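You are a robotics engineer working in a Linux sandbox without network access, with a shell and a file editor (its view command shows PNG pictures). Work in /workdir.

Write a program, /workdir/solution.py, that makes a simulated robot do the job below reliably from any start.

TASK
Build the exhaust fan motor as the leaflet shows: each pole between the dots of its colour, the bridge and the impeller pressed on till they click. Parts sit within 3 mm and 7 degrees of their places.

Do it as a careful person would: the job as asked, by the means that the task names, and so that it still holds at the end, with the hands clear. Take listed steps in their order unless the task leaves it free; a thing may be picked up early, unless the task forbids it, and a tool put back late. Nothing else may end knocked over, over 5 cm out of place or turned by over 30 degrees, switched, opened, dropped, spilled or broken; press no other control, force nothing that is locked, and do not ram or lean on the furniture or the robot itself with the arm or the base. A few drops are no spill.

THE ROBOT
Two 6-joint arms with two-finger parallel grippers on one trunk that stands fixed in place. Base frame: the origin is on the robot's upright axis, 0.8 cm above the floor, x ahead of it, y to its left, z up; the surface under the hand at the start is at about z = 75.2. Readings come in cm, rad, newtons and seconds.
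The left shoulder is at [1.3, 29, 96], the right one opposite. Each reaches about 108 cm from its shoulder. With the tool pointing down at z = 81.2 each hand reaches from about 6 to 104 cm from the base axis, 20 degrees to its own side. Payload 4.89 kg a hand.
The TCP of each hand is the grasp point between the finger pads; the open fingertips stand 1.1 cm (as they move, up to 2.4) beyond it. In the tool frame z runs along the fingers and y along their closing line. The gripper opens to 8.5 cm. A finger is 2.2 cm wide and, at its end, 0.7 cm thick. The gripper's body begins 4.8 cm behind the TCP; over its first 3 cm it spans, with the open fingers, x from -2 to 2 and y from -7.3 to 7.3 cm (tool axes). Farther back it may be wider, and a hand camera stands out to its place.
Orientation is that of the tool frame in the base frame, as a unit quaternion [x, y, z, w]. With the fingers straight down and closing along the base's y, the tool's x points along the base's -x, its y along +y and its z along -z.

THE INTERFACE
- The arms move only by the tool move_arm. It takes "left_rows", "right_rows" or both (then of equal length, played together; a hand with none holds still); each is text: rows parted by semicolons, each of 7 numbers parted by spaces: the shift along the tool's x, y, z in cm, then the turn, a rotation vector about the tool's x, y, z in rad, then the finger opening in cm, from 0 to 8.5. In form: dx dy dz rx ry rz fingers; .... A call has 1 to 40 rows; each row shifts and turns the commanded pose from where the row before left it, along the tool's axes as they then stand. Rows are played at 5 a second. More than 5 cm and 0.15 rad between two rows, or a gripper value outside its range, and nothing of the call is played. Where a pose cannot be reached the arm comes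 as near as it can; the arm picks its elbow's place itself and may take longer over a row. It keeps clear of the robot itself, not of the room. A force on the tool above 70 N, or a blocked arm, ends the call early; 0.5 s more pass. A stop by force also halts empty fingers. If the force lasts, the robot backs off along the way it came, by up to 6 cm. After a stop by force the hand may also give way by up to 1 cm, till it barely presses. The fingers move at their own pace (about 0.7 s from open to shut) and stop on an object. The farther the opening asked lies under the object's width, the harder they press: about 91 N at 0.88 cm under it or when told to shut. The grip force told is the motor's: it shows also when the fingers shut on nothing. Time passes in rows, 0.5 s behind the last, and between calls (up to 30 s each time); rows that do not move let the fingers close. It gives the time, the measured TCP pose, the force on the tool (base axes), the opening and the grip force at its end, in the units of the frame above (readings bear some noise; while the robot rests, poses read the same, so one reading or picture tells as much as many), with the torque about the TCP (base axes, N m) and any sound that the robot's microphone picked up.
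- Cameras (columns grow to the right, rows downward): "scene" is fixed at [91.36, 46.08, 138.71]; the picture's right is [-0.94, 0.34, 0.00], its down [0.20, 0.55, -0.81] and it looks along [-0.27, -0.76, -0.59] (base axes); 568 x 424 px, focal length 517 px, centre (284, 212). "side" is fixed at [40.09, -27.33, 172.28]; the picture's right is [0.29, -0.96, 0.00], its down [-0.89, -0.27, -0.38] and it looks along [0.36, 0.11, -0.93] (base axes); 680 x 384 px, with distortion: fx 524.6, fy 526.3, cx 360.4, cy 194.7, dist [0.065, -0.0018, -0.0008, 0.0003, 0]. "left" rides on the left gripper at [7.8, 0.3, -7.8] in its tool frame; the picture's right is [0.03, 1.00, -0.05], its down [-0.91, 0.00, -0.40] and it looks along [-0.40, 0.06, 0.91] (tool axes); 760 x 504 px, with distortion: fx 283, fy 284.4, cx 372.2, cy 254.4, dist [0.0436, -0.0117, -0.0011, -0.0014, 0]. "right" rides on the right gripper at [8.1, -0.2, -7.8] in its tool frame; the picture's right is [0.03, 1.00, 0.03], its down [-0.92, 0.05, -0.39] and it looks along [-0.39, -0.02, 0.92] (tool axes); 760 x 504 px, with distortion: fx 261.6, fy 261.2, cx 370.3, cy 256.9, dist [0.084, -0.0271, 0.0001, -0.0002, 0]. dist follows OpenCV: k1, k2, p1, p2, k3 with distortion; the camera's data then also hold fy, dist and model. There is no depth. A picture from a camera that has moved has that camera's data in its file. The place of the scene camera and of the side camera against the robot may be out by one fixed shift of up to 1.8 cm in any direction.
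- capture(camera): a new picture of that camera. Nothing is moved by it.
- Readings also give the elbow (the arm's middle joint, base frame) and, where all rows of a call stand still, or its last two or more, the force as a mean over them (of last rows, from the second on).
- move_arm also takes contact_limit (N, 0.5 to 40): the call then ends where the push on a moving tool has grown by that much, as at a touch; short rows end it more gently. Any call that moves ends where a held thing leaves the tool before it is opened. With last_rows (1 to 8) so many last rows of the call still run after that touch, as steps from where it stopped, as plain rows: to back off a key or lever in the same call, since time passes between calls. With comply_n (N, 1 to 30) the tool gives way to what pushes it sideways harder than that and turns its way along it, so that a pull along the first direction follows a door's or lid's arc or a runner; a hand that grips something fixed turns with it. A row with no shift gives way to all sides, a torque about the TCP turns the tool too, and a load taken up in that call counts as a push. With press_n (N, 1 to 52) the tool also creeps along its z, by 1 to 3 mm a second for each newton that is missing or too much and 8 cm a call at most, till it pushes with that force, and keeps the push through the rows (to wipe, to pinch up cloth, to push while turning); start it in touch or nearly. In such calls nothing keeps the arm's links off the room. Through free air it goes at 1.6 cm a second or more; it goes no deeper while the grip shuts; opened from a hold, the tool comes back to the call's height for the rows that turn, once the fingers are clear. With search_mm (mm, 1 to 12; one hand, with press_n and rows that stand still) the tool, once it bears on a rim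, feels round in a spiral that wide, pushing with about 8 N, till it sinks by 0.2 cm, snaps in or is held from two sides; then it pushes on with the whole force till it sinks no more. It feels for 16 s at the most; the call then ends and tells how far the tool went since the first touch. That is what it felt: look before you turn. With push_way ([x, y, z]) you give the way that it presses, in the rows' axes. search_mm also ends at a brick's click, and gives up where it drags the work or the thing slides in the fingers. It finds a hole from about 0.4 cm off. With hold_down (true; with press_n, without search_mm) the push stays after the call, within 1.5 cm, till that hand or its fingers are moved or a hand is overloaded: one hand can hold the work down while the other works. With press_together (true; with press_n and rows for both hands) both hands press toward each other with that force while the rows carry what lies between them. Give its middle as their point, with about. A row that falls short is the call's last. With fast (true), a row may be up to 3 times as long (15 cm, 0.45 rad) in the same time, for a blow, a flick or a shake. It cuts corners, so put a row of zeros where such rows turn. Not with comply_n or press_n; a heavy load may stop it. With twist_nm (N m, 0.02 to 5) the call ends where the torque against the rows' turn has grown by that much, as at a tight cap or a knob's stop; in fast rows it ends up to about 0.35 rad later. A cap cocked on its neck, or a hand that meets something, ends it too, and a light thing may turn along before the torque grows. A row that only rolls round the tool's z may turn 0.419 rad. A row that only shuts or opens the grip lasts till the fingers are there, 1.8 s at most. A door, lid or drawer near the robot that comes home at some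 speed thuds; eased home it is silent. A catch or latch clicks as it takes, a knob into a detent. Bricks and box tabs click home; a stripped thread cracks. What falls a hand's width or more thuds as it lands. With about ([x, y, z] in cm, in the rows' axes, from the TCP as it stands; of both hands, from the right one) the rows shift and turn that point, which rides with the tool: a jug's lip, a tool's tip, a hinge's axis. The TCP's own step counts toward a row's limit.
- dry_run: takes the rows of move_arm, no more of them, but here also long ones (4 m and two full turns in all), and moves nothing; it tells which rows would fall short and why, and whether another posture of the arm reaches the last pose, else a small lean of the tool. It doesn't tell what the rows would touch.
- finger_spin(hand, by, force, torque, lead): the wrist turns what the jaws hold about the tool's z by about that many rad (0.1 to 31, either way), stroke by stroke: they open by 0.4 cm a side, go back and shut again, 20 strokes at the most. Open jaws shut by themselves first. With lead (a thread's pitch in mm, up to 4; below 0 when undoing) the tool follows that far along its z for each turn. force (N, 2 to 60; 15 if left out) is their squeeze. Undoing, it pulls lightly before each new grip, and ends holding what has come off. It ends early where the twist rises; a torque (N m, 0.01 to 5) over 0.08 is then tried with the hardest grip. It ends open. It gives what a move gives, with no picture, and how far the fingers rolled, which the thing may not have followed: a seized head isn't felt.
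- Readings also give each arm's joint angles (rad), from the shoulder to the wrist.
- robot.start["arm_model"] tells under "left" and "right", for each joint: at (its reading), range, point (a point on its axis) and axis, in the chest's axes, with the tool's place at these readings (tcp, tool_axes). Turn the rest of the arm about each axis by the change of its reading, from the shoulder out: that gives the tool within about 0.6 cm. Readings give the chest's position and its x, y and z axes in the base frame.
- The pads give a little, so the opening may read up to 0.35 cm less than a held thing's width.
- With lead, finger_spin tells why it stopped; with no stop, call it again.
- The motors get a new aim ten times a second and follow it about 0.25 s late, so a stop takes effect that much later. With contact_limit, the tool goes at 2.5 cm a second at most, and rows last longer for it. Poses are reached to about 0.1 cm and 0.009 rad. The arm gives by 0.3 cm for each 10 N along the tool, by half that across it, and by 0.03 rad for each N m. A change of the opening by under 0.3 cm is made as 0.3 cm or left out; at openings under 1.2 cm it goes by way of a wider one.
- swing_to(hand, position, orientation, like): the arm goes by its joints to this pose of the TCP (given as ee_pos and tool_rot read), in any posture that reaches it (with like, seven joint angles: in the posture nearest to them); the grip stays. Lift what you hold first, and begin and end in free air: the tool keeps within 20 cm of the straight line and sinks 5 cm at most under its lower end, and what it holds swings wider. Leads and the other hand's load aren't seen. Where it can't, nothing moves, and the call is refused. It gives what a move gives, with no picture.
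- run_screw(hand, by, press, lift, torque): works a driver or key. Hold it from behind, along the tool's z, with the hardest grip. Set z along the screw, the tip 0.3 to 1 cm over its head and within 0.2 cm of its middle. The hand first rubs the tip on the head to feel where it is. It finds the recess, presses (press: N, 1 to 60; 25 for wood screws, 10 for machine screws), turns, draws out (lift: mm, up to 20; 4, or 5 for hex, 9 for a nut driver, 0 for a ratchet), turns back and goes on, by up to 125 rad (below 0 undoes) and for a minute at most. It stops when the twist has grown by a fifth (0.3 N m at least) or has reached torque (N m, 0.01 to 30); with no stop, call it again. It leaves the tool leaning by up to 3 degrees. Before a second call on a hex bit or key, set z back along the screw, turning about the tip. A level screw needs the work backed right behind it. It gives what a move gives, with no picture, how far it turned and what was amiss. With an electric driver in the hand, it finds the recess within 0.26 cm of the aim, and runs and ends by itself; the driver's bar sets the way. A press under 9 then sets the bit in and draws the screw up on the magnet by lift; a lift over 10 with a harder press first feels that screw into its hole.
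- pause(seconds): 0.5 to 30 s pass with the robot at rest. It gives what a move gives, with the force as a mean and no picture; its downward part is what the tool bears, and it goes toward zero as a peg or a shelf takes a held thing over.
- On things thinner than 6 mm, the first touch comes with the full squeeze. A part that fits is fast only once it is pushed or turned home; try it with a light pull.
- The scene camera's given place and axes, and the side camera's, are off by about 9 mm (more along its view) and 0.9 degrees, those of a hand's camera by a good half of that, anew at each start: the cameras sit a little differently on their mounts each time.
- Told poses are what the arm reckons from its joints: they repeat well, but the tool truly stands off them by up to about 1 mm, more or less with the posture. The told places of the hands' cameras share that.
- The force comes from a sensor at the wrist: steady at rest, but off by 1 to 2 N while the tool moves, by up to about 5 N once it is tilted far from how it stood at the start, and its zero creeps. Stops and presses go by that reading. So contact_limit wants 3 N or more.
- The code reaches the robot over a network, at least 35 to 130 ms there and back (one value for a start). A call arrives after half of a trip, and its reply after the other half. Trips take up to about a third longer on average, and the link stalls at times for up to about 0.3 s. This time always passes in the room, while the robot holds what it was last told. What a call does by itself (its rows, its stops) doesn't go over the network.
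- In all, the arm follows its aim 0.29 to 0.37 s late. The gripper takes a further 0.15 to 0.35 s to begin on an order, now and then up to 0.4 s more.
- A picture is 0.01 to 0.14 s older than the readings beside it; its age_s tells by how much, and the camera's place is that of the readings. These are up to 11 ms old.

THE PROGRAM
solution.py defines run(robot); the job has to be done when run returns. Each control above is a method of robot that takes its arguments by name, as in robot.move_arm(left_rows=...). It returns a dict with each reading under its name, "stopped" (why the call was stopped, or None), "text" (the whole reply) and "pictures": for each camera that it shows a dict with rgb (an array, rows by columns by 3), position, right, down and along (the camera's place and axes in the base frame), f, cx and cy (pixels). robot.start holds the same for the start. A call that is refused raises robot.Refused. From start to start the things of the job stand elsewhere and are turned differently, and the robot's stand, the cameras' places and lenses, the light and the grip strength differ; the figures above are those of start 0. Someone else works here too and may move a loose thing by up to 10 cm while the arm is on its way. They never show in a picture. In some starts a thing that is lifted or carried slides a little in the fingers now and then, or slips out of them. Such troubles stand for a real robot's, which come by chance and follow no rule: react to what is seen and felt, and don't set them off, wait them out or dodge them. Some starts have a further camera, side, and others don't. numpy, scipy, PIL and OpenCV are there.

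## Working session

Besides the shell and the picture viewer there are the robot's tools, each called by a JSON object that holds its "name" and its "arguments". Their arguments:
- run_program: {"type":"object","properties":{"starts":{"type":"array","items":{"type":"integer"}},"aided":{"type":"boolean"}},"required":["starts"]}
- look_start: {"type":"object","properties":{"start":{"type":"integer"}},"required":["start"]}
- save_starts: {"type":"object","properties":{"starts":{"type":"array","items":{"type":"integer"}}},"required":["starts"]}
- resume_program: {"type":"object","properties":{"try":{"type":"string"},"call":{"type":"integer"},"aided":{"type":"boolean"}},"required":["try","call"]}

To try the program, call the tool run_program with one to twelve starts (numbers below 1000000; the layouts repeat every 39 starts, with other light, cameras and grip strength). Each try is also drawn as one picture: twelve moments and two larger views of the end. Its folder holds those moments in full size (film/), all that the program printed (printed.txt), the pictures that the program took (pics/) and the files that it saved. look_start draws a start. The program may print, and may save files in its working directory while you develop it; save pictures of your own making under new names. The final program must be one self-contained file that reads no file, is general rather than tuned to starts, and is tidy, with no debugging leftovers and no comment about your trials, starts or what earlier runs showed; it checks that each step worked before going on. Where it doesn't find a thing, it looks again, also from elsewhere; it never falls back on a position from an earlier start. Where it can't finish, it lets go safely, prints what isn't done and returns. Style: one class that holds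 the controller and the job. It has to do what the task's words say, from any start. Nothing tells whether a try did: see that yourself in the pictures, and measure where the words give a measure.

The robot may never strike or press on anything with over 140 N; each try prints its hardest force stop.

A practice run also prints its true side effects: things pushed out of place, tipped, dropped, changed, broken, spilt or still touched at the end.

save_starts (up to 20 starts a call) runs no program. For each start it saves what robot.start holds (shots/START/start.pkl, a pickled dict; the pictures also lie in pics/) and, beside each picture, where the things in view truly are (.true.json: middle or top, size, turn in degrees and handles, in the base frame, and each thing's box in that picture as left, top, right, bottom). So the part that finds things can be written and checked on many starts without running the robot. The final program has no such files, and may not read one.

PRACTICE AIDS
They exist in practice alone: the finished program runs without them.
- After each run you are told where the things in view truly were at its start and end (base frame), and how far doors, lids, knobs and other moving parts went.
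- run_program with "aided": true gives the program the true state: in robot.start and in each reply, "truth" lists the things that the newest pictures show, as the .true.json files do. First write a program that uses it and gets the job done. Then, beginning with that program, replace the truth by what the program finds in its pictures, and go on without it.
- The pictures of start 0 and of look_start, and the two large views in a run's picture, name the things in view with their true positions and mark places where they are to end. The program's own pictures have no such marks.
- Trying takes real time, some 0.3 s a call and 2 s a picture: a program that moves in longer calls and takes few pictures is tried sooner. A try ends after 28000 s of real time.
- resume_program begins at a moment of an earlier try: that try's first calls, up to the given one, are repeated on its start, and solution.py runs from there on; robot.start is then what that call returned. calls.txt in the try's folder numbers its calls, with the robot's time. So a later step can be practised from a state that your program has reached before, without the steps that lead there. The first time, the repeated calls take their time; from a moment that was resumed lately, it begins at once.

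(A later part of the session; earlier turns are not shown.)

{"name": "run_program", "arguments": {"starts": [5,9,11,13,14], "aided": true}}

```text
start 5: the program ran to its end; ended at 1962 s after 762 calls; force stops 0; side effects: ex rotor on the floor; picture: runs/019_start5/film.png
truly, at the start (base frame, cm): red wound pole middle [73.3, -18.7, 78.7], turned 135.0 degrees; fibre separator middle [90.9, -18.4, 79.2], turned 169.0 degrees; blue wound pole middle [75.7, -27.5, 78.7], turned -67.0 degrees; fibre separator middle [93.7, -22.2, 79.2], turned -170.0 degrees; red wound pole middle [79.7, -18.7, 78.8], turned 64.0 degrees; fibre separator middle [92.0, -25.1, 79.2], turned 166.0 degrees; blue wound pole middle [84.5, -26.0, 78.8], turned -133.0 degrees; fibre separator middle [92.5, -29.3, 79.2], turned -169.0 degrees; cage rotor middle [64.6, -46.5, 80.7], turned -114.0 degrees; bearing bridge middle [93.8, -43.6, 78.4], turned -89.0 degrees; green impeller middle [87.0, -59.2, 78.3], turned -179.0 degrees; small green screwdriver middle [70.6, 11.3, 76.7], turned 44.0 degrees; right start button middle [75.0, -5.2, 76.9], slid to -0.0 (shut 0.0, open 0.4); right emergency stop head middle [77.6, -8.0, 78.3], turned to -0.0 degrees (shut 0.0, open 45.0); right emergency stop middle [77.6, -8.0, 77.9], slid to -0.0 (shut 0.0, open 0.5); right pause button middle [74.6, -11.0, 76.9], slid to -0.0 (shut 0.0, open 0.4)
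truly, at the end (base frame, cm): red wound pole middle [77.5, -38.9, 79.9], turned 136.0 degrees; fibre separator middle [75.7, -41.9, 80.4], turned 1.0 degrees; blue wound pole middle [83.2, -38.8, 79.9], turned 45.0 degrees; fibre separator middle [80.3, -46.4, 80.4], turned 91.0 degrees; red wound pole middle [83.3, -44.6, 79.9], turned -45.0 degrees; fibre separator middle [80.3, -37.1, 80.4], turned 91.0 degrees; blue wound pole middle [77.6, -44.7, 79.9], turned -138.0 degrees; fibre separator middle [85.0, -41.7, 80.4], turned -179.0 degrees; cage rotor middle [25.6, -64.4, 2.1], turned 147.0 degrees; bearing bridge middle [93.8, -43.6, 78.4], turned -89.0 degrees; green impeller middle [87.0, -59.2, 78.3], turned -179.0 degrees; motor frame middle [80.4, -41.7, 80.5], turned -89.0 degrees; exhaust fan board middle [83.5, -41.7, 77.0], turned -89.0 degrees; right pause button middle [74.6, -11.0, 76.9], slid to -0.0 (shut 0.0, open 0.4); right emergency stop head middle [77.6, -8.0, 78.3], turned to -0.0 degrees (shut 0.0, open 45.0); right emergency stop middle [77.6, -8.0, 77.9], slid to -0.0 (shut 0.0, open 0.5)
truly, parts that move: right start button slides from 0 (shut) to 4 (open) mm: -0 at the start, -0 to -0 on the way, -0 at the end; right emergency stop head turns from 0 (shut) to 45 (open) degrees: -0 at the start, -0 to -0 on the way, -0 at the end; right emergency stop slides from 0 (shut) to 5 (open) mm: -0 at the start, -0 to -0 on the way, -0 at the end; right pause button slides from 0 (shut) to 4 (open) mm: -0 at the start, -0 to -0 on the way, -0 at the end
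Stopped: a step could not be finished.
Not done: 1 x rotor not in place; 1 x bridge not in place; 1 x impeller not in place.

start 9: the program ran to its end; ended at 1259 s after 469 calls; force stops 0; side effects: none; picture: runs/019_start9/film.png
truly, at the start (base frame, cm): red wound pole middle [71.6, -15.3, 79.9], turned 66.0 degrees; fibre separator middle [78.8, -2.5, 80.4], turned 178.0 degrees; blue wound pole middle [68.7, -5.5, 79.9], turned 65.0 degrees; fibre separator middle [78.3, -9.8, 80.4], turned -160.0 degrees; red wound pole middle [63.1, -14.4, 79.9], turned -105.0 degrees; fibre separator middle [80.1, -11.4, 80.4], turned -175.0 degrees; blue wound pole middle [60.4, -8.7, 79.9], turned -55.0 degrees; fibre separator middle [79.5, -16.7, 80.4], turned -176.0 degrees; cage rotor middle [57.0, -40.4, 81.9], turned 95.0 degrees; bearing bridge middle [83.0, -28.5, 79.5], turned -85.0 degrees; green impeller middle [77.2, -45.0, 79.4], turned -175.0 degrees; right emergency stop head middle [63.8, 5.8, 79.4], turned to -0.0 degrees (shut 0.0, open 45.0); small green screwdriver middle [55.3, 16.4, 83.4], turned 159.0 degrees; right emergency stop middle [63.8, 5.8, 78.9], slid to -0.0 (shut 0.0, open 0.5); right start button middle [61.1, 8.4, 78.0], slid to -0.0 (shut 0.0, open 0.4); right pause button middle [61.1, 2.6, 78.0], slid to -0.0 (shut 0.0, open 0.4)
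truly, at the end (base frame, cm): red wound pole middle [72.2, -30.3, 81.1], turned -39.0 degrees; fibre separator middle [68.7, -22.9, 81.6], turned -86.0 degrees; blue wound pole middle [71.9, -24.4, 81.1], turned 50.0 degrees; fibre separator middle [64.3, -28.0, 81.6], turned 4.0 degrees; red wound pole middle [65.9, -24.9, 81.1], turned 140.0 degrees; fibre separator middle [69.5, -32.4, 81.6], turned 95.0 degrees; blue wound pole middle [66.3, -30.8, 81.1], turned -130.0 degrees; fibre separator middle [73.8, -27.0, 81.6], turned -175.0 degrees; cage rotor middle [69.1, -27.6, 83.4], turned 125.0 degrees; bearing bridge middle [69.1, -27.6, 85.4], turned -85.0 degrees; green impeller middle [68.9, -27.6, 88.0], turned -158.0 degrees; small green screwdriver middle [55.3, 16.4, 83.4], turned 159.0 degrees; motor frame middle [69.1, -27.6, 81.7], turned -85.0 degrees; wound stator middle [66.5, 40.4, 91.1], turned 136.0 degrees; exhaust fan board middle [72.3, -27.3, 78.1], turned -85.0 degrees; right pause button middle [61.1, 2.6, 78.0], slid to -0.0 (shut 0.0, open 0.4)
truly, parts that move: right emergency stop head turns from 0 (shut) to 45 (open) degrees: -0 at the start, -0 to -0 on the way, -0 at the end; right emergency stop slides from 0 (shut) to 5 (open) mm: -0 at the start, -0 to -0 on the way, -0 at the end; right start button slides from 0 (shut) to 4 (open) mm: -0 at the start, -0 to -0 on the way, -0 at the end; right pause button slides from 0 (shut) to 4 (open) mm: -0 at the start, -0 to -0 on the way, -0 at the end; tester power switch turns from -14 (shut) to 14 (open) degrees: -14 at the start, -14 to -14 on the way, -14 at the end
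The motor is built.

start 11: the program ran to its end; ended at 1147 s after 435 calls; force stops 0; side effects: none; picture: runs/019_start11/film.png
truly, at the start (base frame, cm): red wound pole middle [75.8, -12.7, 79.2], turned -103.0 degrees; fibre separator middle [86.3, -6.1, 79.7], turned -178.0 degrees; blue wound pole middle [69.6, -16.9, 79.2], turned -1.0 degrees; fibre separator middle [87.5, -10.1, 79.7], turned -177.0 degrees; red wound pole middle [69.1, -7.1, 79.2], turned -127.0 degrees; fibre separator middle [87.2, -12.5, 79.7], turned -176.0 degrees; blue wound pole middle [79.1, -5.9, 79.2], turned 138.0 degrees; fibre separator middle [88.0, -17.7, 79.7], turned 173.0 degrees; cage rotor middle [65.5, -44.1, 81.3], turned -74.0 degrees; bearing bridge middle [89.8, -29.7, 78.8], turned -86.0 degrees; green impeller middle [83.6, -46.3, 78.7], turned -176.0 degrees; right start button middle [68.5, 7.5, 77.3], slid to -0.0 (shut 0.0, open 0.4); right emergency stop head middle [71.2, 4.9, 78.7], turned to -0.0 degrees (shut 0.0, open 45.0); right emergency stop middle [71.2, 4.9, 78.2], slid to -0.0 (shut 0.0, open 0.5); right pause button middle [68.4, 1.7, 77.3], slid to -0.0 (shut 0.0, open 0.4); small green screwdriver middle [65.7, 24.5, 77.0], turned 109.0 degrees
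truly, at the end (base frame, cm): red wound pole middle [79.0, -31.5, 80.5], turned -41.0 degrees; fibre separator middle [75.5, -23.8, 81.0], turned -86.0 degrees; blue wound pole middle [73.0, -31.8, 80.5], turned -132.0 degrees; fibre separator middle [71.1, -28.9, 81.0], turned 4.0 degrees; red wound pole middle [72.6, -25.8, 80.5], turned 138.0 degrees; fibre separator middle [76.1, -33.4, 81.0], turned 94.0 degrees; blue wound pole middle [78.6, -25.4, 80.5], turned 49.0 degrees; fibre separator middle [80.5, -28.3, 81.0], turned 4.0 degrees; cage rotor middle [75.8, -28.6, 82.7], turned -66.0 degrees; bearing bridge middle [75.8, -28.6, 84.8], turned -86.0 degrees; green impeller middle [75.9, -28.5, 87.4], turned 57.0 degrees; motor frame middle [75.8, -28.6, 81.1], turned -86.0 degrees; exhaust fan board middle [79.0, -28.4, 77.4], turned -86.0 degrees; right pause button middle [68.4, 1.7, 77.3], slid to -0.0 (shut 0.0, open 0.4); right emergency stop head middle [71.2, 4.9, 78.7], turned to -0.0 degrees (shut 0.0, open 45.0); right emergency stop middle [71.2, 4.9, 78.2], slid to -0.0 (shut 0.0, open 0.5)
truly, parts that move: right start button slides from 0 (shut) to 4 (open) mm: -0 at the start, -0 to -0 on the way, -0 at the end; right emergency stop head turns from 0 (shut) to 45 (open) degrees: -0 at the start, -0 to -0 on the way, -0 at the end; right emergency stop slides from 0 (shut) to 5 (open) mm: -0 at the start, -0 to -0 on the way, -0 at the end; right pause button slides from 0 (shut) to 4 (open) mm: -0 at the start, -0 to -0 on the way, -0 at the end; tester power switch turns from -14 (shut) to 14 (open) degrees: -14 at the start, -14 to -14 on the way, -14 at the end; test button slides from 0 (shut) to 4 (open) mm: -0 at the start, -0 to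 -0 on the way, -0 at the end
The motor is built.

start 13: the program ran to its end; ended at 1099 s after 435 calls; force stops 0; side effects: none; picture: runs/019_start13/film.png
truly, at the start (base frame, cm): red wound pole middle [60.6, -12.1, 79.6], turned -167.0 degrees; fibre separator middle [80.0, -10.7, 80.1], turned -167.0 degrees; blue wound pole middle [62.0, -21.6, 79.6], turned -87.0 degrees; fibre separator middle [80.1, -15.1, 80.1], turned 175.0 degrees; red wound pole middle [68.2, -21.8, 79.6], turned 174.0 degrees; fibre separator middle [79.9, -20.2, 80.1], turned -178.0 degrees; blue wound pole middle [67.2, -15.1, 79.6], turned -170.0 degrees; fibre separator middle [79.4, -22.1, 80.1], turned 180.0 degrees; cage rotor middle [54.1, -43.6, 81.6], turned -54.0 degrees; bearing bridge middle [81.9, -37.8, 79.2], turned -88.0 degrees; green impeller middle [75.0, -54.5, 79.1], turned -178.0 degrees; right emergency stop head middle [64.3, -2.5, 79.0], turned to -0.0 degrees (shut 0.0, open 45.0); right emergency stop middle [64.3, -2.5, 78.6], slid to -0.0 (shut 0.0, open 0.5); right start button middle [61.7, 0.2, 77.6], slid to -0.0 (shut 0.0, open 0.4); small green screwdriver middle [57.9, 11.1, 77.3], turned 62.0 degrees; rusty wound stator middle [70.4, 1.4, 82.6], turned -157.0 degrees
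truly, at the end (base frame, cm): red wound pole middle [69.9, -39.4, 80.8], turned -48.0 degrees; fibre separator middle [71.9, -36.6, 81.4], turned -3.0 degrees; blue wound pole middle [63.8, -39.1, 80.8], turned -138.0 degrees; fibre separator middle [67.2, -31.3, 81.4], turned -93.0 degrees; red wound pole middle [64.2, -32.9, 80.8], turned 132.0 degrees; fibre separator middle [61.8, -36.1, 81.5], turned -3.0 degrees; blue wound pole middle [70.2, -33.3, 80.8], turned 42.0 degrees; fibre separator middle [66.6, -41.0, 81.4], turned 87.0 degrees; cage rotor middle [67.1, -36.1, 83.2], turned -22.0 degrees; bearing bridge middle [63.7, -37.1, 84.3], turned -85.0 degrees; green impeller middle [67.0, -36.0, 87.9], turned 124.0 degrees; motor frame middle [67.0, -36.1, 81.5], turned -93.0 degrees; exhaust fan board middle [71.0, -36.1, 77.8], turned -88.0 degrees; right pause button middle [61.5, -5.6, 77.6], slid to -0.0 (shut 0.0, open 0.4); wound stator middle [68.9, 31.8, 90.7], turned 133.0 degrees; right emergency stop head middle [64.3, -2.5, 79.0], turned to -0.0 degrees (shut 0.0, open 45.0)
truly, parts that move: right emergency stop head turns from 0 (shut) to 45 (open) degrees: -0 at the start, -0 to -0 on the way, -0 at the end; right emergency stop slides from 0 (shut) to 5 (open) mm: -0 at the start, -0 to -0 on the way, -0 at the end; right start button slides from 0 (shut) to 4 (open) mm: -0 at the start, -0 to -0 on the way, -0 at the end; right pause button slides from 0 (shut) to 4 (open) mm: -0 at the start, -0 to -0 on the way, -0 at the end
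The motor is built.

start 14: the program ran to its end; ended at 1788 s after 397 calls; force stops 0; side effects: none; picture: runs/019_start14/film.png
truly, at the start (base frame, cm): red wound pole middle [76.1, -27.5, 78.1], turned 49.0 degrees; fibre separator middle [85.6, -22.6, 78.5], turned -170.0 degrees; blue wound pole middle [67.6, -27.2, 78.1], turned 167.0 degrees; fibre separator middle [86.9, -25.7, 78.5], turned 179.0 degrees; red wound pole middle [75.7, -20.4, 78.1], turned 91.0 degrees; fibre separator middle [86.2, -28.0, 78.5], turned 175.0 degrees; blue wound pole middle [67.3, -22.6, 78.1], turned 166.0 degrees; fibre separator middle [84.9, -33.3, 78.5], turned 169.0 degrees; cage rotor middle [58.0, -53.0, 80.0], turned 83.0 degrees; bearing bridge middle [86.1, -44.4, 77.7], turned -95.0 degrees; green impeller middle [78.0, -58.9, 77.6], turned 175.0 degrees; right pause button middle [70.5, -10.2, 76.3], slid to -0.0 (shut 0.0, open 0.4); right start button middle [71.4, -4.5, 76.3], slid to -0.0 (shut 0.0, open 0.4); right emergency stop head middle [73.7, -7.5, 77.7], turned to -0.0 degrees (shut 0.0, open 45.0); right emergency stop middle [73.7, -7.5, 77.2], slid to -0.0 (shut 0.0, open 0.5); small green screwdriver middle [69.8, 8.6, 81.4], turned -7.0 degrees
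truly, at the end (base frame, cm): red wound pole middle [70.8, -38.2, 79.2], turned 131.0 degrees; fibre separator middle [73.2, -41.5, 78.3], turned 168.0 degrees; blue wound pole middle [76.4, -38.8, 79.2], turned 40.0 degrees; fibre separator middle [72.8, -45.8, 79.7], turned 85.0 degrees; red wound pole middle [75.8, -44.4, 79.2], turned -50.0 degrees; fibre separator middle [73.7, -36.9, 79.7], turned 85.0 degrees; blue wound pole middle [70.3, -44.0, 79.2], turned -141.0 degrees; fibre separator middle [68.8, -41.0, 79.7], turned 175.0 degrees; cage rotor middle [58.0, -53.0, 80.0], turned 83.0 degrees; bearing bridge middle [86.1, -44.4, 77.7], turned -95.0 degrees; green impeller middle [78.0, -58.9, 77.6], turned 175.0 degrees; motor frame middle [73.3, -41.3, 79.8], turned -95.0 degrees; exhaust fan board middle [76.3, -41.6, 76.4], turned -95.0 degrees; right pause button middle [70.5, -10.2, 76.3], slid to -0.0 (shut 0.0, open 0.4); right emergency stop head middle [73.7, -7.5, 77.7], turned to -0.0 degrees (shut 0.0, open 45.0); right emergency stop middle [73.7, -7.5, 77.2], slid to -0.0 (shut 0.0, open 0.5)
truly, parts that move: right pause button slides from 0 (shut) to 4 (open) mm: -0 at the start, -0 to -0 on the way, -0 at the end; right start button slides from 0 (shut) to 4 (open) mm: -0 at the start, -0 to -0 on the way, -0 at the end; right emergency stop head turns from 0 (shut) to 45 (open) degrees: -0 at the start, -0 to -0 on the way, -0 at the end; right emergency stop slides from 0 (shut) to 5 (open) mm: -0 at the start, -0 to -0 on the way, -0 at the end
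Stopped: a step could not be finished.
Not done: 1 x separator not in place; 1 x rotor not in place; 1 x bridge not in place; 1 x impeller not in place.
```

```bash
cd /workdir && ./sm.sh 19 13 | tail -80
```

```text
   fit examine blue pole [27, 29] d 0 0.02 0.01 / 0.4 0 0.4 share 0.57
   fit examine blue pole [27, 29] d 0 -0.01 0 / -0.2 0.1 0 share 0.52
   fit examine blue pole [27, 29] d 0.01 -0.01 -0.01 / -0.3 -0.2 -0.1 share 0.53
!! inject drop blue pole 36
!! SETBACK 37 the blue pole slipped out of the fingers
   find blue pole in 3: -5.97 14.90 -0.04 / 0.5 -0.4 -85.0 merit 0.82 2s
   fit examine blue pole [49, 51] d 0 0 0 / -0.2 0.1 0.1 share 0.54
   fit examine blue pole [49, 51] d 0.01 -0.01 0 / -0.2 -0.1 -0.1 share 0.56
   fit examine red pole [65, 67] d 0 -0.02 0.01 / -0.1 0 -0.1 share 0.55
   fit examine red pole [65, 67] d -0.01 -0.01 -0.01 / -0.1 -0.4 0.1 share 0.52
   fit examine red pole [65, 67] d -0.04 0 0 / -0.1 0.6 -0.2 share 0.51
!! inject drop red pole 75
  #76 t184.5 {} at [68.43, -24.52, 92.66] off 0.02 F [0.0, -0.6, -0.3] g 2.69 0.2 ['heard: thud']
!! SETBACK 76 the red pole slipped out of the fingers
   find red pole in 3: 0.79 11.73 -0.01 / -0.7 0.5 169.7 merit 0.82 2s
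   fit examine blue pole [88, 90] d 0 -0.01 0.02 / -0.5 -0.3 0.2 share 0.54
   fit examine blue pole [88, 90] d -0.02 -0.02 -0.01 / -0.5 0.3 -0.2 share 0.55
   hold blue pole [97] [0.56, 0.72, 0.71, 0.49, 0.54, 0.44, 0.43]
   fit take_stock red pole [104, 106] d 0 0.02 -0.02 / 0.4 -0.1 0.1 share 0.40
   find red pole in 2: -3.30 21.69 2.50 / -38.1 34.7 98.4 merit 0.20 3s
!! SETBACK 106 the red pole is no longer where it was
   find red pole in 3: 2.45 20.44 0.01 / -0.7 -0.5 147.9 merit 0.82 2s
   fit examine red pole [118, 120] d 0 -0.01 0.01 / -0.3 0.1 0.4 share 0.52
   fit examine red pole [118, 120] d 0 0 0 / -0.2 0 -0.3 share 0.56
   fit examine red pole [134, 136] d -0.01 -0.01 0.02 / -0.2 0.1 0 share 0.55
   fit examine red pole [134, 136] d 0 0.01 0.02 / 0.2 0.0 -0.1 share 0.54
   fit examine red pole [134, 136] d 0.01 0 -0.02 / 0.0 0 -0.1 share 0.55
!! inject drop separator 159
!! SETBACK 160 the separator slipped out of the fingers
   find separator in 3: 16.32 25.41 1.04 / -129.0 -15.6 -105.2 merit 0.82 5s
!! inject drop separator 182
!! SETBACK 183 the separator slipped out of the fingers
   find separator in 3: 2.86 9.84 0.40 / 71.1 67.7 63.4 merit 0.76 1s
== take separator #197 from 12.69 15.58 -0.07 / -0.2 0.3 -0.7 seat 2 c5.0 w2.28 o3.5 tip[0.  0.4 4.4] t0/0 r-1.5/1.4
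== take separator #229 from 16.30 25.36 1.20 / -129.0 -15.6 -105.0 seat 0 c8.3 w0.42 o1.6 tip[-0.5  0.   1.6] t36/43 r-0.1/-0.1
== take separator #245 from 2.85 9.88 0.53 / -72.9 72.4 -76.0 seat None c15.1 w2.28 o3.5 tip[ 0.  -0.5  4.2] t36/56 r0.1/1.4
!! inject drop rotor 284
!! SETBACK 285 the rotor slipped out of the fingers
   find rotor in 3: -14.57 -7.15 -0.94 / 0.2 0.1 -0.7 merit 0.59 3s
  #321 t842.3 {} at [81.86, -37.84, 91.78] off 0 F [-0.4, -0.3, -0.2] g 1.85 0.0 ['heard: thud', 'stopped in row 4 : the held thing left the tool']
!! SETBACK 321 the bridge slipped out of the fingers
   find bridge in 3: 14.04 -2.12 0.81 / -0.6 -0.2 -179.0 merit 0.90 3s
  #354 t913.8 {'press_n': 35} at [67.6, -33.3, 87.31] off 0 F [-10.3, -0.8, 34.8] g 0.0 76.6 ['heard: snap']
!! inject drop impeller 368
!! SETBACK 369 the impeller slipped out of the fingers
   find impeller in 3: 3.46 -10.45 2.20 / 23.2 -30.6 174.8 merit 0.86 5s
  #390 t995.7 {} at [67.08, -36.47, 93.99] off 0.58 F [-0.1, -1.5, -0.7] g 3.47 66.6 ['heard: pop']
   hold impeller [392] [0.21, 0.22, 0.2, 0.2, 0.22, 0.25, 0.22, 0.24, 0.25, 0.25, 0.21, 0.2, 0.22, 0.21, 0.22, 0.2, 0.2, 0.22, 0.25, 0.22, 0.24, 0.25, 0.25, 0.21, 0.2, 0.22, 0.4, 0.25, 0.32, 0.27, 0.27, 0.26, 0.25, 0.25]
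   fit follow_frame frame [392] d -0.01 0.02 0 / 0.0 0.0 0.0 share 0.18
!! SETBACK 392 the frame is no longer where it was
   fit follow_frame frame [399] d -0.02 0.04 0 / 0.0 0 0.0 share 0.20
   fit take_stock impeller [401, 403] d -0.01 0.06 0.01 / 0.2 -1.6 0.9 share 0.20
   find impeller in 2: -20.95 2.89 -0.92 / -0.1 0.0 1.1 merit 0.86 1s
!! SETBACK 403 the impeller is no longer where it was
  #432 t1090.8 {'press_n': 52} at [67.19, -36.16, 91.78] off 0 F [-7.1, -1.0, 53.0] g 0.0 76.6 ['heard: snap']
```

```bash
cd /workdir && wc -l src/*.py && cat src/d_job.py | sed -n 1,520p
```

```text
  212 src/a_geom.py
  187 src/b_parts.py
  119 src/c2_search.py
  171 src/c_vision.py
  843 src/d_job.py
   51 src/y_dev.py
    1 src/z_d1.py
    5 src/z_dev.py
   17 src/z_drop.py
   10 src/z_e1.py
    4 src/z_e2.py
   56 src/z_exp.py
    1 src/z_last.py
    3 src/z_last1.py
    4 src/z_run.py
 1684 total


# ---------------------------------------------------------------- the job

ROUGH_RIM_HEIGHT = 80.7
SURVEY = [(4, 16, 22, 1.3, 0), (6, 15, 22, 0, .4), (5, 17, 22, -.6, 0), (-9, -7, 23, -.9, .3), (-9, -13, 23, -1.6, 0),
          (6, -12, 23, -.4, .1)]
OUTSKIRTS = [(16, 20, 24, .6, .3), (-20, 18, 22, 0, 0), (-22, -8, 22, -1.2, 0)]
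SLANTS = [(0, 0, 24, 1.5, .8), (0, 0, 24, 2.3, .75)]
LEANS = np.radians([0, 8, -8, 16, -16, 22, -22, 28, -28, 36, -36, 45, -45, 54, -54])
STEPS = [('red pole', 'blue pole'), ('separator',), ('rotor',), ('bridge',), ('impeller',)]
WORK_AREA = grid(np.arange(-34, 31, .6), np.arange(-27, 34, .6), [0])
REST_SPOTS = grid([-19, -21], [4, 10, -2, 16], [0])
# A part that bears within this height of its seat has found its way in.
ENTERED = .75
# How far a part is pushed when it offers no grip.
SHOVE = 4.5
# Shares of a body's edges that pictures have to bear out: to follow it, to be sure of it, and to count as a find.
FAIR, SURE = .33, .6
PROOF = {'red pole': .56, 'blue pole': .56, 'separator': .66, 'rotor': .52, 'bridge': .62, 'impeller': .62}
# How far a pose may be out: of any part, of one known to rest, of the frame, and of a part between the pads.
FREE, LEVEL = [.2, .2, .1, .04, .04, .1], [.12, .12, .02, .004, .004, .03]
STEADY, PINCHED = [.08, .08, .04, .001, .001, .004], [.06, .06, .1, .012, .02, .012]


def backed(tool, distance):
    """The tool drawn back as steeply upward as the plane of its pads allows."""
    return shift(distance * unit(Z - tool[2, 1] * tool[:3, 1])) @ tool


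def vacant(points, others):
    """Which points lie in none of the other bodies."""
    return np.all([gaps(body, moved(inverse(pose), points), .3) > .12 for body, pose in others] + [np.ones(len(points))], 0)


def lying(up):
    """A turn that brings this axis of a part upward."""
    return inverse(axes(X if up[1] else Y, up))


class Trouble(Exception):
    """A step did not work."""


class MotorBuilder:
    def __init__(self, robot):
        self.robot = robot
        self.state = robot.start
        self.aim = self.tool()
        self.opening = 8.5
        self.sounds = ''
        joints = np.array(robot.start['arm_model']['right']['point']) + robot.start['chest position']
        self.shoulder = joints[0]
        self.brackets = []
        self.mount = np.eye(4)
        self.hands = {}
        self.station = self.frame = self.room = self.load = self.last_seen = None
        self.parts = []
        self.kinds = {}
        self.clicked_on = set()
        self.searches = self.setbacks = self.misses = 0
        self.random = np.random.default_rng(0)

    # ---- the arm

    def tool(self):
        pose = shift(self.state['right_ee_pos'])
        pose[:3, :3] = Rotation.from_quat(self.state['right_tool_rot']).as_matrix()
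        return pose

    def hand(self, opening=None):
        opening = round(self.opening if opening is None else opening, 1)
        if opening not in self.hands:
            self.hands[opening] = hand_shape(opening)
        return self.hands[opening]

    def posture(self, tool):
        """The forearm's far end for a tool pose, and the wrist's roll."""
        wrist = moved(tool, -24.2 * Z)
        out = wrist - self.shoulder
        heading = np.arctan2(out[1], out[0]) - np.arcsin(13.4 / max(norm(out[:2]), 14))
        side = np.array([-np.sin(heading), np.cos(heading), 0])
        ahead = unit(np.cross(tool[:3, 2], side))
        return wrist - 10 * ahead - 13.4 * side, np.arctan2(ahead @ tool[:3, 1], -ahead @ tool[:3, 0])

    def reachable(self, tool, spare=0.):
        """Whether the arm gets there with its forearm off the wall, the leaflet and the work."""
        end, roll = self.posture(tool)
        x, y, z = moved(inverse(self.station), end)
        clear = y > WALL + 6.5 + spare and z > (14 if x > -22 else 8) and x < 9 + .6 * z
        return clear and 22 < norm(end - self.shoulder) < 81.2 - spare and abs(roll) < 2.9 - .2 * spare

    def path(self, start, end, step=4.):
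        """Poses from start to end on a straight line, the wrist rolling the way that its joint allows."""
        first, last = self.posture(start)[1], self.posture(end)[1]
        sweep = abs(last - first) + 1.5 * norm(end[:3, 2] - start[:3, 2]) + norm(end[:2, 3] - start[:2, 3]) / 60
        least = int(max(norm(end[:3, 3] - start[:3, 3]) / step, sweep / .13)) + 1
        for count in (least, 2 * least, 4 * least):
            poses = [start]
            for share in np.arange(1, count + 1) / count:
                blend = start + share * (end - start)
                pose = axes(Y, blend[:3, 2], blend[:3, 3])
                poses.append(pose @ turn(Z * (first + share * (last - first) - self.posture(pose)[1])))
            if all(norm(rotvec(inverse(before) @ pose)) < .147 for before, pose in zip(poses, poses[1:])):
                break
        return poses[1:]

    def play(self, poses, **options):
        """Moves through the poses; gives why the arm stopped early, or None."""
        for begin in range(0, len(poses), 40):
            rows, before = [], self.aim
            for pose in poses[begin:begin + 40]:
                step = inverse(before) @ pose
                rows.append(' '.join(f'{value:.5f}' for value in (*step[:3, 3], *rotvec(step), self.opening)))
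                before = pose
            try:
                self.state = self.robot.move_arm(right_rows=';'.join(rows), **options)
            except self.robot.Refused as refusal:
                raise Trouble(f'the arm refused a move: {refusal}')
            self.sounds += ''.join(line for line in self.state['text'].splitlines() if line.startswith('heard'))
            gave_way = self.state['stopped'] or 'press_n' in options
            self.aim = self.tool() if gave_way else before
            if self.load and not self.holding():
                part, self.load = self.load, None
                part.pose = self.tool() @ part.hold
                self.forget(part)
                raise Trouble(f'the {part.kind.name} slipped out of the fingers')
            if self.state['stopped']:
                return self.state['stopped']
        return None

    def route(self, goals, step):
        poses = [self.aim]
        for goal in goals:
            poses += self.path(poses[-1], goal, step)
        return poses[1:]

    def move(self, *goals, step=4.):
        """Moves through the goals in free air. A push leaves the arm's own aim off the tool: that is made up for here."""
        for _ in range(2):
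            stopped = self.play(self.route(goals, step) + [goals[-1]])
            if stopped:
                raise Trouble(stopped)
            off, goals = inverse(self.aim) @ self.tool(), goals[-1:]
            arrived = norm(off[:3, 3]) < .25
            self.aim = self.aim @ nudge(np.r_[off[:3, 3], rotvec(off)] * (.4 if arrived else 1))
            if arrived:
                break

    def feel(self, *goals, step, limit=5.):
        """Moves through the goals till something is touched; tells whether it was."""
        return bool(self.play(self.route(goals, step), contact_limit=limit))

    def fingers(self, opening):
        self.opening = float(np.clip(opening, 0, 8.5))
        self.play([self.aim] * 4)

    def lowest(self, tool):
        """The height of the lowest point of the hand and its load."""
        corners = self.hand().corners
        if self.load:
            corners = np.r_[corners, moved(self.load.hold, self.load.kind.body.corners)]
        return moved(tool, corners)[:, 2].min()

    def headroom(self):
        """How high the hand keeps over the board: over any part, while one is unaccounted for."""
        return 11.5 if self.missing() else 5.

    def travel(self, goal):
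        """Goes up, across over all that stands on the way, and down to the goal."""
        cloud = self.cloud()
        across = [self.aim] + self.path(self.aim, goal)
        height = self.station[2, 3] + self.headroom()
        radius = max(11, norm(moved(self.load.hold, self.load.kind.body.corners)).max() + 1.5 if self.load else 0)
        for pose in across:
            height = max(height, cloud[norm(cloud[:, :2] - pose[:2, 3]) < radius, 2].max(initial=0) + 1.2)
        rise = max(height - self.lowest(pose) + pose[2, 3] for pose in across)
        start, end = (shift(Z * max(rise - pose[2, 3], 0)) @ pose for pose in (self.aim, goal))
        for pull in (0, 3, 6, 10):
            middle = self.path(start, end, 2.)
            middle = shift(self.station[:3, :3] @ [-pull, pull, 0]) @ middle[len(middle) // 2]
            if all(self.reachable(pose, -.4) for pose in self.path(start, middle) + self.path(middle, end)[:-1]):
                break
        self.move(start, middle, end, goal)

    # ---- what stands where

    def bodies(self, but=None):
        """The frame, the holders and the parts that are not in the hand, each with its pose."""
        parts = [(part.kind.body, part.pose) for part in self.parts if part is not but and part is not self.load]
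        return [(self.frame_body, self.frame), (self.holders, self.station)] + parts

    def cloud(self, but=None):
        return np.vstack([surface(body, pose) for body, pose in self.bodies(but)])

    def clearance(self, tool, opening, cloud):
        """How far the hand keeps from the points of the cloud (up to 1), and from the room."""
        hand = self.hand(opening)
        corners = moved(tool, hand.corners)
        cloud = cloud[cloud[:, 2] > corners[:, 2].min() - 1]
        cloud = cloud[cloud[:, 0] < corners[:, 0].max() + 1]
        return gap(hand, moved(inverse(tool), cloud), 1.), gap(self.room, moved(inverse(self.station), corners))

    # ---- the camera

    def snap(self):
        view = make_view(self.robot.capture(camera='right')['pictures']['right'])
        self.brackets.append(inverse(self.tool()) @ view.told)
        mean = np.median(self.brackets, 0)
        bracket = axes(mean[:3, 1], mean[:3, 2], mean[:3, 3])
        view.pose, view.tool = view.told @ self.mount, view.told @ inverse(bracket)
        fingers = Record(solids=self.hand(self.state['right_grip_width']).solids[3:])
        view.screens = [(fingers, inverse(bracket))]
        return view

    def viewpoint(self, target, distance, heading, tilt, lean=0.):
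        """The tool pose that looks at the target; the camera stands on the side opposite to the heading."""
        tool = turn(-lean * X) @ turn(Z * heading) @ turn(Y * tilt) @ DOWN
        bracket = self.brackets[0]
        return shift(target - moved(tool @ bracket, distance * Z)) @ tool

    def look(self, target, distance, heading=0., tilt=0.):
        """A picture of the target, from as near the asked side as the wall and the things allow."""
        cloud = self.cloud()
        changes = grid([0, 3, 6, 10], [0, .2, .4], [0, .15, .3, .45, .6, .75, -.2, -.4], [0, .5, -.5])
        for extra, back, lean, swing in changes[np.argsort(np.abs(changes) @ [.1, 1.2, 1, 2.5])]:
            tool = self.viewpoint(target, distance + extra, heading + swing, tilt, lean)
            tool = shift(target) @ turn(-back * Y) @ shift(-target) @ tool
            if self.reachable(tool, 1.) and self.lowest(tool) > self.station[2, 3] + self.headroom() - .5:
                things, room = self.clearance(tool, self.opening, cloud)
                if things >= 1 and room > 2:
                    self.travel(tool)
                    return self.snap()
        raise Trouble('there is no free place to look from')

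    def find_frame(self):
        """A first picture of the frame's dots, from afar."""
        for x, y in ((60, -27), (68, -27), (54, -22), (72, -20)):
            self.move(shift(x, y, 104) @ turn(-.1 * Y) @ DOWN)
            view = self.snap()
            dots = find_dots(view, ROUGH_RIM_HEIGHT)
            if dots:
                self.station = self.frame = dots.pose
                return view
        raise Trouble('the motor frame was not found')

    def calibrate(self, views):
        """Measures the frame, the kit's scale and how the camera truly sits, on the frame's dots."""
        sightings = [(view, find_dots(view, self.frame[2, 3] + RIM)) for view in views]
        sightings = [(view, dots) for view, dots in sightings if dots and norm((dots.pose - self.frame)[:2, 3]) < 4]
        if len(sightings) < 3:
            raise Trouble('the dots on the frame were not made out')
        spread = np.array([.5, .5, 1, .02, .02, .02, 5, 5, 5, .002, .002, .2, .1])

        def errors(x):
            places = moved(self.station @ nudge(x[6:12]), DOTS * (1 + x[12]))
            misses = [project(view, places[dots.which], view.told @ nudge(x)) - dots.pixels for view, dots in sightings]
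            return np.r_[np.concatenate(misses).ravel(), .3 * x / spread]

        x = least_squares(errors, np.zeros(13), loss='soft_l1', f_scale=.3).x
        self.mount, self.frame, self.scale = nudge(x), self.station @ nudge(x[6:12]), 1 + x[12]
        self.station = axes(self.frame[:3, 1], Z, self.frame[:3, 3])
        self.frame_body, self.holders = shape(frame_pieces(), self.scale), shape(holder_pieces(), self.scale)
        self.room, self.kinds = room_shape(self.scale), make_kinds(self.scale)
        votes = np.zeros(4)
        for view, dots in sightings:
            np.add.at(votes, dots.which // 2, dots.colours - .5)
        self.slot_colours = ['blue' if vote > 0 else 'red' for vote in votes]
        board = moved(self.station, grid(np.arange(-7., 10), np.r_[-22:-11, 12:23], [0]))
        for view in views:
            view.pose = view.told @ self.mount
        self.wood = np.median(np.vstack([sample(tint(view), project(view, board[in_sight(view, board)])) for view in views]), 0)

    def survey(self, stands, swing=0.):
        """Pictures of several places of the station."""
        self.opening = 8.5
        return [self.look(moved(self.station, [x, y, 2]), distance, heading + swing, tilt)
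                for x, y, distance, heading, tilt in stands]

    def get_bearings(self):
        self.robot.move_arm(left_rows=';'.join(['3 3 -1.2 0 0 0 8.5'] * 5))
        views = [self.find_frame()]
        for distance, heading in ((24, -1.9), (20, 1.9), (17.5, .6)):
            self.move(self.viewpoint(moved(self.frame, RIM * Z), distance, heading, .1))
            views.append(self.snap())
        self.calibrate(views)
        views += self.survey(SLANTS + SURVEY)
        self.calibrate(views)
        return views

    def follow_frame(self, views):
        """Measures the frame anew, and carries along what sits in it. Gives how it has moved, or None if it isn't seen."""
        others = self.bodies()[1:] + ([(self.load.kind.body, self.tool() @ self.load.hold)] if self.load else [])
        pose, share = fit(views, self.frame_body, self.frame, STEADY, others)
        for view in views:
            dots = share < SURE and find_dots(view, self.frame[2, 3] + RIM * self.scale)
            for way in POCKETS[:2] if dots else ():
                start = shift(*dots.pose[:2, 3], self.frame[2, 3]) @ turn(rotvec(dots.pose)) @ way
                pose, share = max((pose, share), fit(views, self.frame_body, start, LEVEL, []), key=lambda entry: entry[1])
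        if share < FAIR + .15:
            return None
        change, self.frame = pose @ inverse(self.frame), pose
        for part in self.parts:
            if part.seat is not None:
                part.pose = change @ part.pose
        return change

    # ---- finding parts

    def ground(self, points):
        """The height of the board or the bench under each point."""
        plan = moved(inverse(self.station), points)[..., :2] / self.scale
        return self.station[2, 3] - BOARD_THICKNESS * self.scale * ((plan < BOARD[0]) | (plan > BOARD[2])).any(-1)

    def likely_places(self, views, kind, places, others):
        """Those of the places that are free and show the kind's main paint in most pictures."""
        places = places[vacant(places, others)]
        shown, seen = np.zeros((2, len(places)))
        for view in views:
            paint = cv2.blur(np.float32(view.maps['paint'][list(PAINTS).index(kind.paint)]), (3, 3))
            paint = cv2.dilate(paint, np.ones((33, 33), np.uint8))
            pixels = project(view, places)
            clear = (places - view.pose[:3, 3]) @ view.pose[:3, 2] < sample(view.maps['depth'], pixels)
            shown, seen = shown + clear * sample(paint, pixels), seen + clear
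        share = shown / (seen + .5)
        return places[share > max(.6 * share.max(initial=0), .2)]

    def resting_poses(self, views, kind, area, up, others):
        """Poses of the balance point all over the area, with this side of the part up."""
        corners = moved(lying(up), kind.body.corners - kind.balance)
        folds = kind.folds if up[2] else 1
        count = int(2 * PI * norm(corners[:, :2]).max() / .7 / folds) + 1 if folds else 1
        turns = np.array([(turn(Z * 2 * PI * k / count / max(folds, 1)) @ lying(up))[:3, :3] for k in range(count)])
        places = np.c_[area[:, :2], self.ground(area) - corners[:, 2].min()]
        if kind.name == 'bridge':
            places = np.r_[places, places + RAIL * self.scale * Z]
        places = self.likely_places(views, kind, places, others)
        return stack(np.tile(turns, (len(places), 1, 1)), np.repeat(places, count, 0))

    def loose_poses(self, views, kind, area, others, count=250000):
        """Poses of the balance point at any height and slant, as of a part that leans on something or sticks in a seat."""
        places = np.vstack([level(area[:, :2], self.station[2, 3] + z) for z in np.arange(-.3, 11, .6)])
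        places = self.likely_places(views, kind, places, others)
        random = np.random.default_rng(0)
        places = random.choice(places, count) + random.uniform(-.3, .3, (count, 3)) if len(places) else area[:1]
        seated = [shift(z * Z) @ self.frame @ seat @ turn(Z * angle) @ shift(kind.balance) for seat in kind.seats
                  for z in np.arange(0, kind.entry + .5, .3) for angle in np.arange(0, 1.3 if kind.round_seat else .1, .1)]
        return np.r_[stack(Rotation.from_quat(random.normal(size=(len(places), 4))).as_matrix(), places), seated]

    def judge(self, views, kind, pose, others, spread=FREE):
        """Refines a pose; gives it with a merit that tells how well the pictures bear it out."""
        pose, share = fit(views, kind.body, pose, spread, others)
        middle = np.array([pose @ shift(kind.balance)])
        rivals = [each for each in self.kinds.values() if each.name.split()[-1] == kind.name.split()[-1]]
        paints = {each.name: rate(views, each, middle, 1.)[1, 0] for each in rivals}
        possible = vacant(middle[:, :3, 3], others[2:])[0] and max(paints, key=paints.get) == kind.name
        shown = sum(shown_share(view, kind.body, pose, others) for view in views)
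        return Record(pose=pose, merit=possible * share * min(.5 + 2 * paints[kind.name], 1) * min(shown / 1.45, 1))

    def find(self, kind, views, others):
        """The best match in the pictures for a part of this kind that is none of the other bodies."""
        area = moved(self.station, WORK_AREA[gaps(self.room, WORK_AREA + 1.5 * Z) > 0])
        for view in views:
            prepare(view, self.wood, others)

        def best_of(poses, loose, count):
            poses = climb(views, kind, poses, loose, 20 * count) if len(poses) else poses
            return [self.judge(views, kind, pose @ shift(-kind.balance), others)
                    for pose in poses[vacant(poses[:, :3, 3], others)][:count]]

        found = [self.judge(views, kind, shift(height * Z) @ self.frame @ kind.seats[seat], others)
                 for seat in self.open_seats(kind) for height in ((.1, .5, .9, 1.3, 1.7) if kind.clicks else (0,))]
        for up in kind.ups:
            found += best_of(self.resting_poses(views, kind, area, up, others), False, 3)
        if not any(each.merit > PROOF[kind.name] + .06 for each in found):
            found += best_of(self.loose_poses(views, kind, area, others), True, 12)
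        best = max(found, key=lambda each: each.merit, default=Record(pose=self.frame, merit=0.))
        twins = [self.judge(views, kind, best.pose @ twin, others) for twin in kind.twins]
        return max([best] + twins, key=lambda each: each.merit)

    def missing(self):
        """The kinds of which a part is unaccounted for, once for each such part."""
        return [kind for kind in self.kinds.values()
                for _ in range(len(self.seats_for(kind)) - sum(part.kind is kind for part in self.parts))]

    def take_stock(self, views, leniency=0.):
        """Checks the loose parts that the pictures show, and looks in them for those that aren't where they were."""
        for part in [part for part in self.parts if part.seat is None]:
            kind, others = part.kind, self.bodies(part)
            showing = [view for view in views if norm((view.pose - part.pose)[:3, 3]) < 30
                       and inside(view, project(view, moved(part.pose, kind.body.corners))).all()
                       and shown_share(view, kind.body, part.pose, others) > .55]
            if len(showing) > 1:
                part.pose, share = fit(showing, kind.body, part.pose, FREE, others)
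                if FAIR + .07 <= share < PROOF[kind.name]:
                    found = self.find(kind, showing, others)
                    part.pose = found.pose if found.merit > share + .05 else part.pose
                if share < FAIR + .07:
                    self.forget(part)
            elif showing and fit(showing, kind.body, part.pose, LEVEL, others)[1] < FAIR:
                self.forget(part)
        for kind in sorted(self.missing(), key=lambda each: list(PAINTS).index(each.paint)):
            found = self.find(kind, views, self.bodies())
            if found.merit > PROOF[kind.name] - leniency:
                seat = self.seat_of(kind, found.pose)
                self.parts.append(Record(kind=kind, pose=found.pose, seat=seat, tries=0))

    def forget(self, part):
        self.parts = [each for each in self.parts if each is not part]
        self.last_seen = np.r_[moved(part.pose, part.kind.balance)[:2], self.station[2, 3] + 2]

    def round_up(self):
        """Looks for missing parts: where one was last seen, then all over the work place."""
        views = []
        if self.missing() and self.last_seen is not None:
            self.opening = 8.5
            views += [self.look(self.last_seen, 22, heading, tilt) for heading, tilt in ((-1.2, 0), (0, .3), (1.2, 0))]
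            self.take_stock(views)
        if self.missing():
            views += self.survey(SURVEY + OUTSKIRTS * (self.searches % 2), self.random.uniform(-.6, .6))
            self.take_stock(views, min(.03 * self.searches, .12))
        self.searches = self.searches + 1 if self.missing() else 0

    def examine(self, part):
        """Measures a part from close by, from two sides."""
        kind, side = part.kind, np.copysign(.8, self.posture(self.aim)[1])
        middle, swing = moved(part.pose, kind.balance), self.random.uniform(-.15, .15) * min(1 + self.setbacks, 4)
        self.opening = 7.
        views = [self.look(middle, 13 + kind.radius / 2, heading + swing, 0) for heading in (-side, side)]
        self.take_stock(views)
        if not any(each is part for each in self.parts):
            raise Trouble(f'the {kind.name} is no longer where it was')
        if kind.twins:
            ways = [fit(views, kind.body, part.pose @ way, FREE, self.bodies(part)) for way in [np.eye(4), *kind.twins]]
            part.pose = max(ways, key=lambda entry: entry[1])[0]

    # ---- choosing a grip

    def holds(self, part):
        """Tool poses that could grip the part as it lies, the handiest first; after a miss, others get their chance."""
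        found = []
        steps = grid([0, -.4, .4, -.8, .8], [0.], [0, -.25, .25, -.5, .5])
        for way in part.kind.grips:
            across = part.pose[:3, :3] @ way.axis
            if abs(across[2]) > .65:
                continue
            inward = unit(across * across[2] - Z)
            price = way.cost + 2 * abs(across[2]) + self.misses * self.random.uniform(0, 2)
            for sign, lean, *spot in (np.r_[side, spot] for side in grid([1, -1], LEANS) for spot in moved(part.pose, way.spots)):
                facing = axes(sign * across, inward, spot) @ turn(Y * lean)
                tool = facing @ shift(-fingertip(way.width) * Z)
                if way.width < .7 and moved(inverse(tool) @ part.pose, part.kind.balance)[0] < -.9:
                    continue  # The fingers would hide the part from the camera.
                sunk = self.ground(spot) + .05 - moved(tool, fingertips(way.width))[:, 2].min() - steps @ facing[2, :3]
                offsets = steps + np.outer(np.maximum(sunk, 0), facing[2, :3])
                face = moved(inverse(facing) @ part.pose, way.face) - offsets[:, None]
                covered = (np.abs(face[..., 0]) < 1.05) & (face[..., 2] < -.05) & (face[..., 2] > -3.6)
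                for offset, points, under in zip(offsets, face, covered):
                    extent = norm(points[under][:, ::2].std(0)) if under.sum() > 3 else 0
                    if extent > .13:
                        depth = min(-points[under, 2].min(), .8)
                        cost = price + 2 * abs(lean) + .5 / extent + .4 / depth - .5 + .6 * norm(offset)
                        found.append(Record(cost=cost, tool=tool @ shift(offset), way=way))
        return sorted(found, key=lambda hold: hold.cost)

    def crowding(self, tool, opening, cloud, heights, wanted):
        """The price of having the hand here and on the way out from here; infinite where it touches something."""
        least = wanted
        for height in heights:
            things, room = self.clearance(backed(tool, height), opening, cloud)
            if min(things, room) < .04:
                return np.inf
            least = min(least, things)
        return 20 * (wanted - least) ** 2

    def within_reach(self, tool):
        return tool[2, 2] < -.55 and self.reachable(tool, .6) and self.reachable(backed(tool, 5))

    def choose_goal(self, hold, width, goals, cloud, limit=np.inf):
        """The price and the best of the goals for a part that has the pose hold in the tool's axes."""
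        ends = [(goal, goal.pose @ inverse(hold)) for goal in goals]
        ends = [(goal.cost + .15 * abs(self.posture(end)[1]) + 2 * (1 + end[2, 2]), goal, end)
                for goal, end in ends if end[2, 3] > goal.above and self.within_reach(end)]
        best = np.inf, None
        for price, goal, end in sorted(ends, key=lambda entry: entry[0]):
            if price < min(limit, best[0]):
                price += self.crowding(end, width + .5, cloud, (0,), .4)
                best = min(best, (price, goal), key=lambda entry: entry[0])
        return best

    def choose_grip(self, part, goals):
        """The best grip that both takes the part and sets it at one of the goals; None if there is none."""
        cloud, own = self.cloud(part), surface(part.kind.body, part.pose)
        near_start = cloud[norm(cloud - part.pose[:3, 3]) < 22]
        best, least = Record(cost=np.inf), min(goal.cost for goal in goals)
        for hold in self.holds(part):
            tool, width = hold.tool, hold.way.width
            if hold.cost + least > best.cost - .3:
                break
            if not self.within_reach(tool) or gap(self.hand(width + .3), moved(inverse(tool), own), .2) < .08:
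                continue
            cost, opening = min((self.crowding(tool, width + play, near_start, (0, 1.5), .6) + price, width + play)
                                for play, price in ((1.2, 0), (.6, .3), (.35, 2.)))
            cost += hold.cost + .15 * abs(self.posture(tool)[1])
            if cost + least < best.cost:
                price, goal = self.choose_goal(inverse(tool) @ part.pose, width, goals, cloud, best.cost - cost)
                if cost + price < best.cost:
                    best = Record(cost=cost + price, tool=tool, way=hold.way, opening=opening, goal=goal)
        return best if best.cost < np.inf else None

    def plan(self, part):
        """A grip that seats the part, else one that sets it down more upright, else one that brings it into the open."""
        if abs(part.pose[2, 2]) < .9:
            corners = moved(part.pose, part.kind.body.corners)
            sunk = self.ground(corners) - corners[:, 2]
            part.pose = shift(sunk[sunk < .25].max(initial=0) * Z) @ part.pose
            if not part.kind.folds:
                part.pose = axes(np.cross(part.pose[:3, 2], Z), part.pose[:3, 2], part.pose[:3, 3])
            elif part.kind.folds == 2 and part.pose[2, 0] < 0:
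                part.pose = part.pose @ turn(PI * Z)
```

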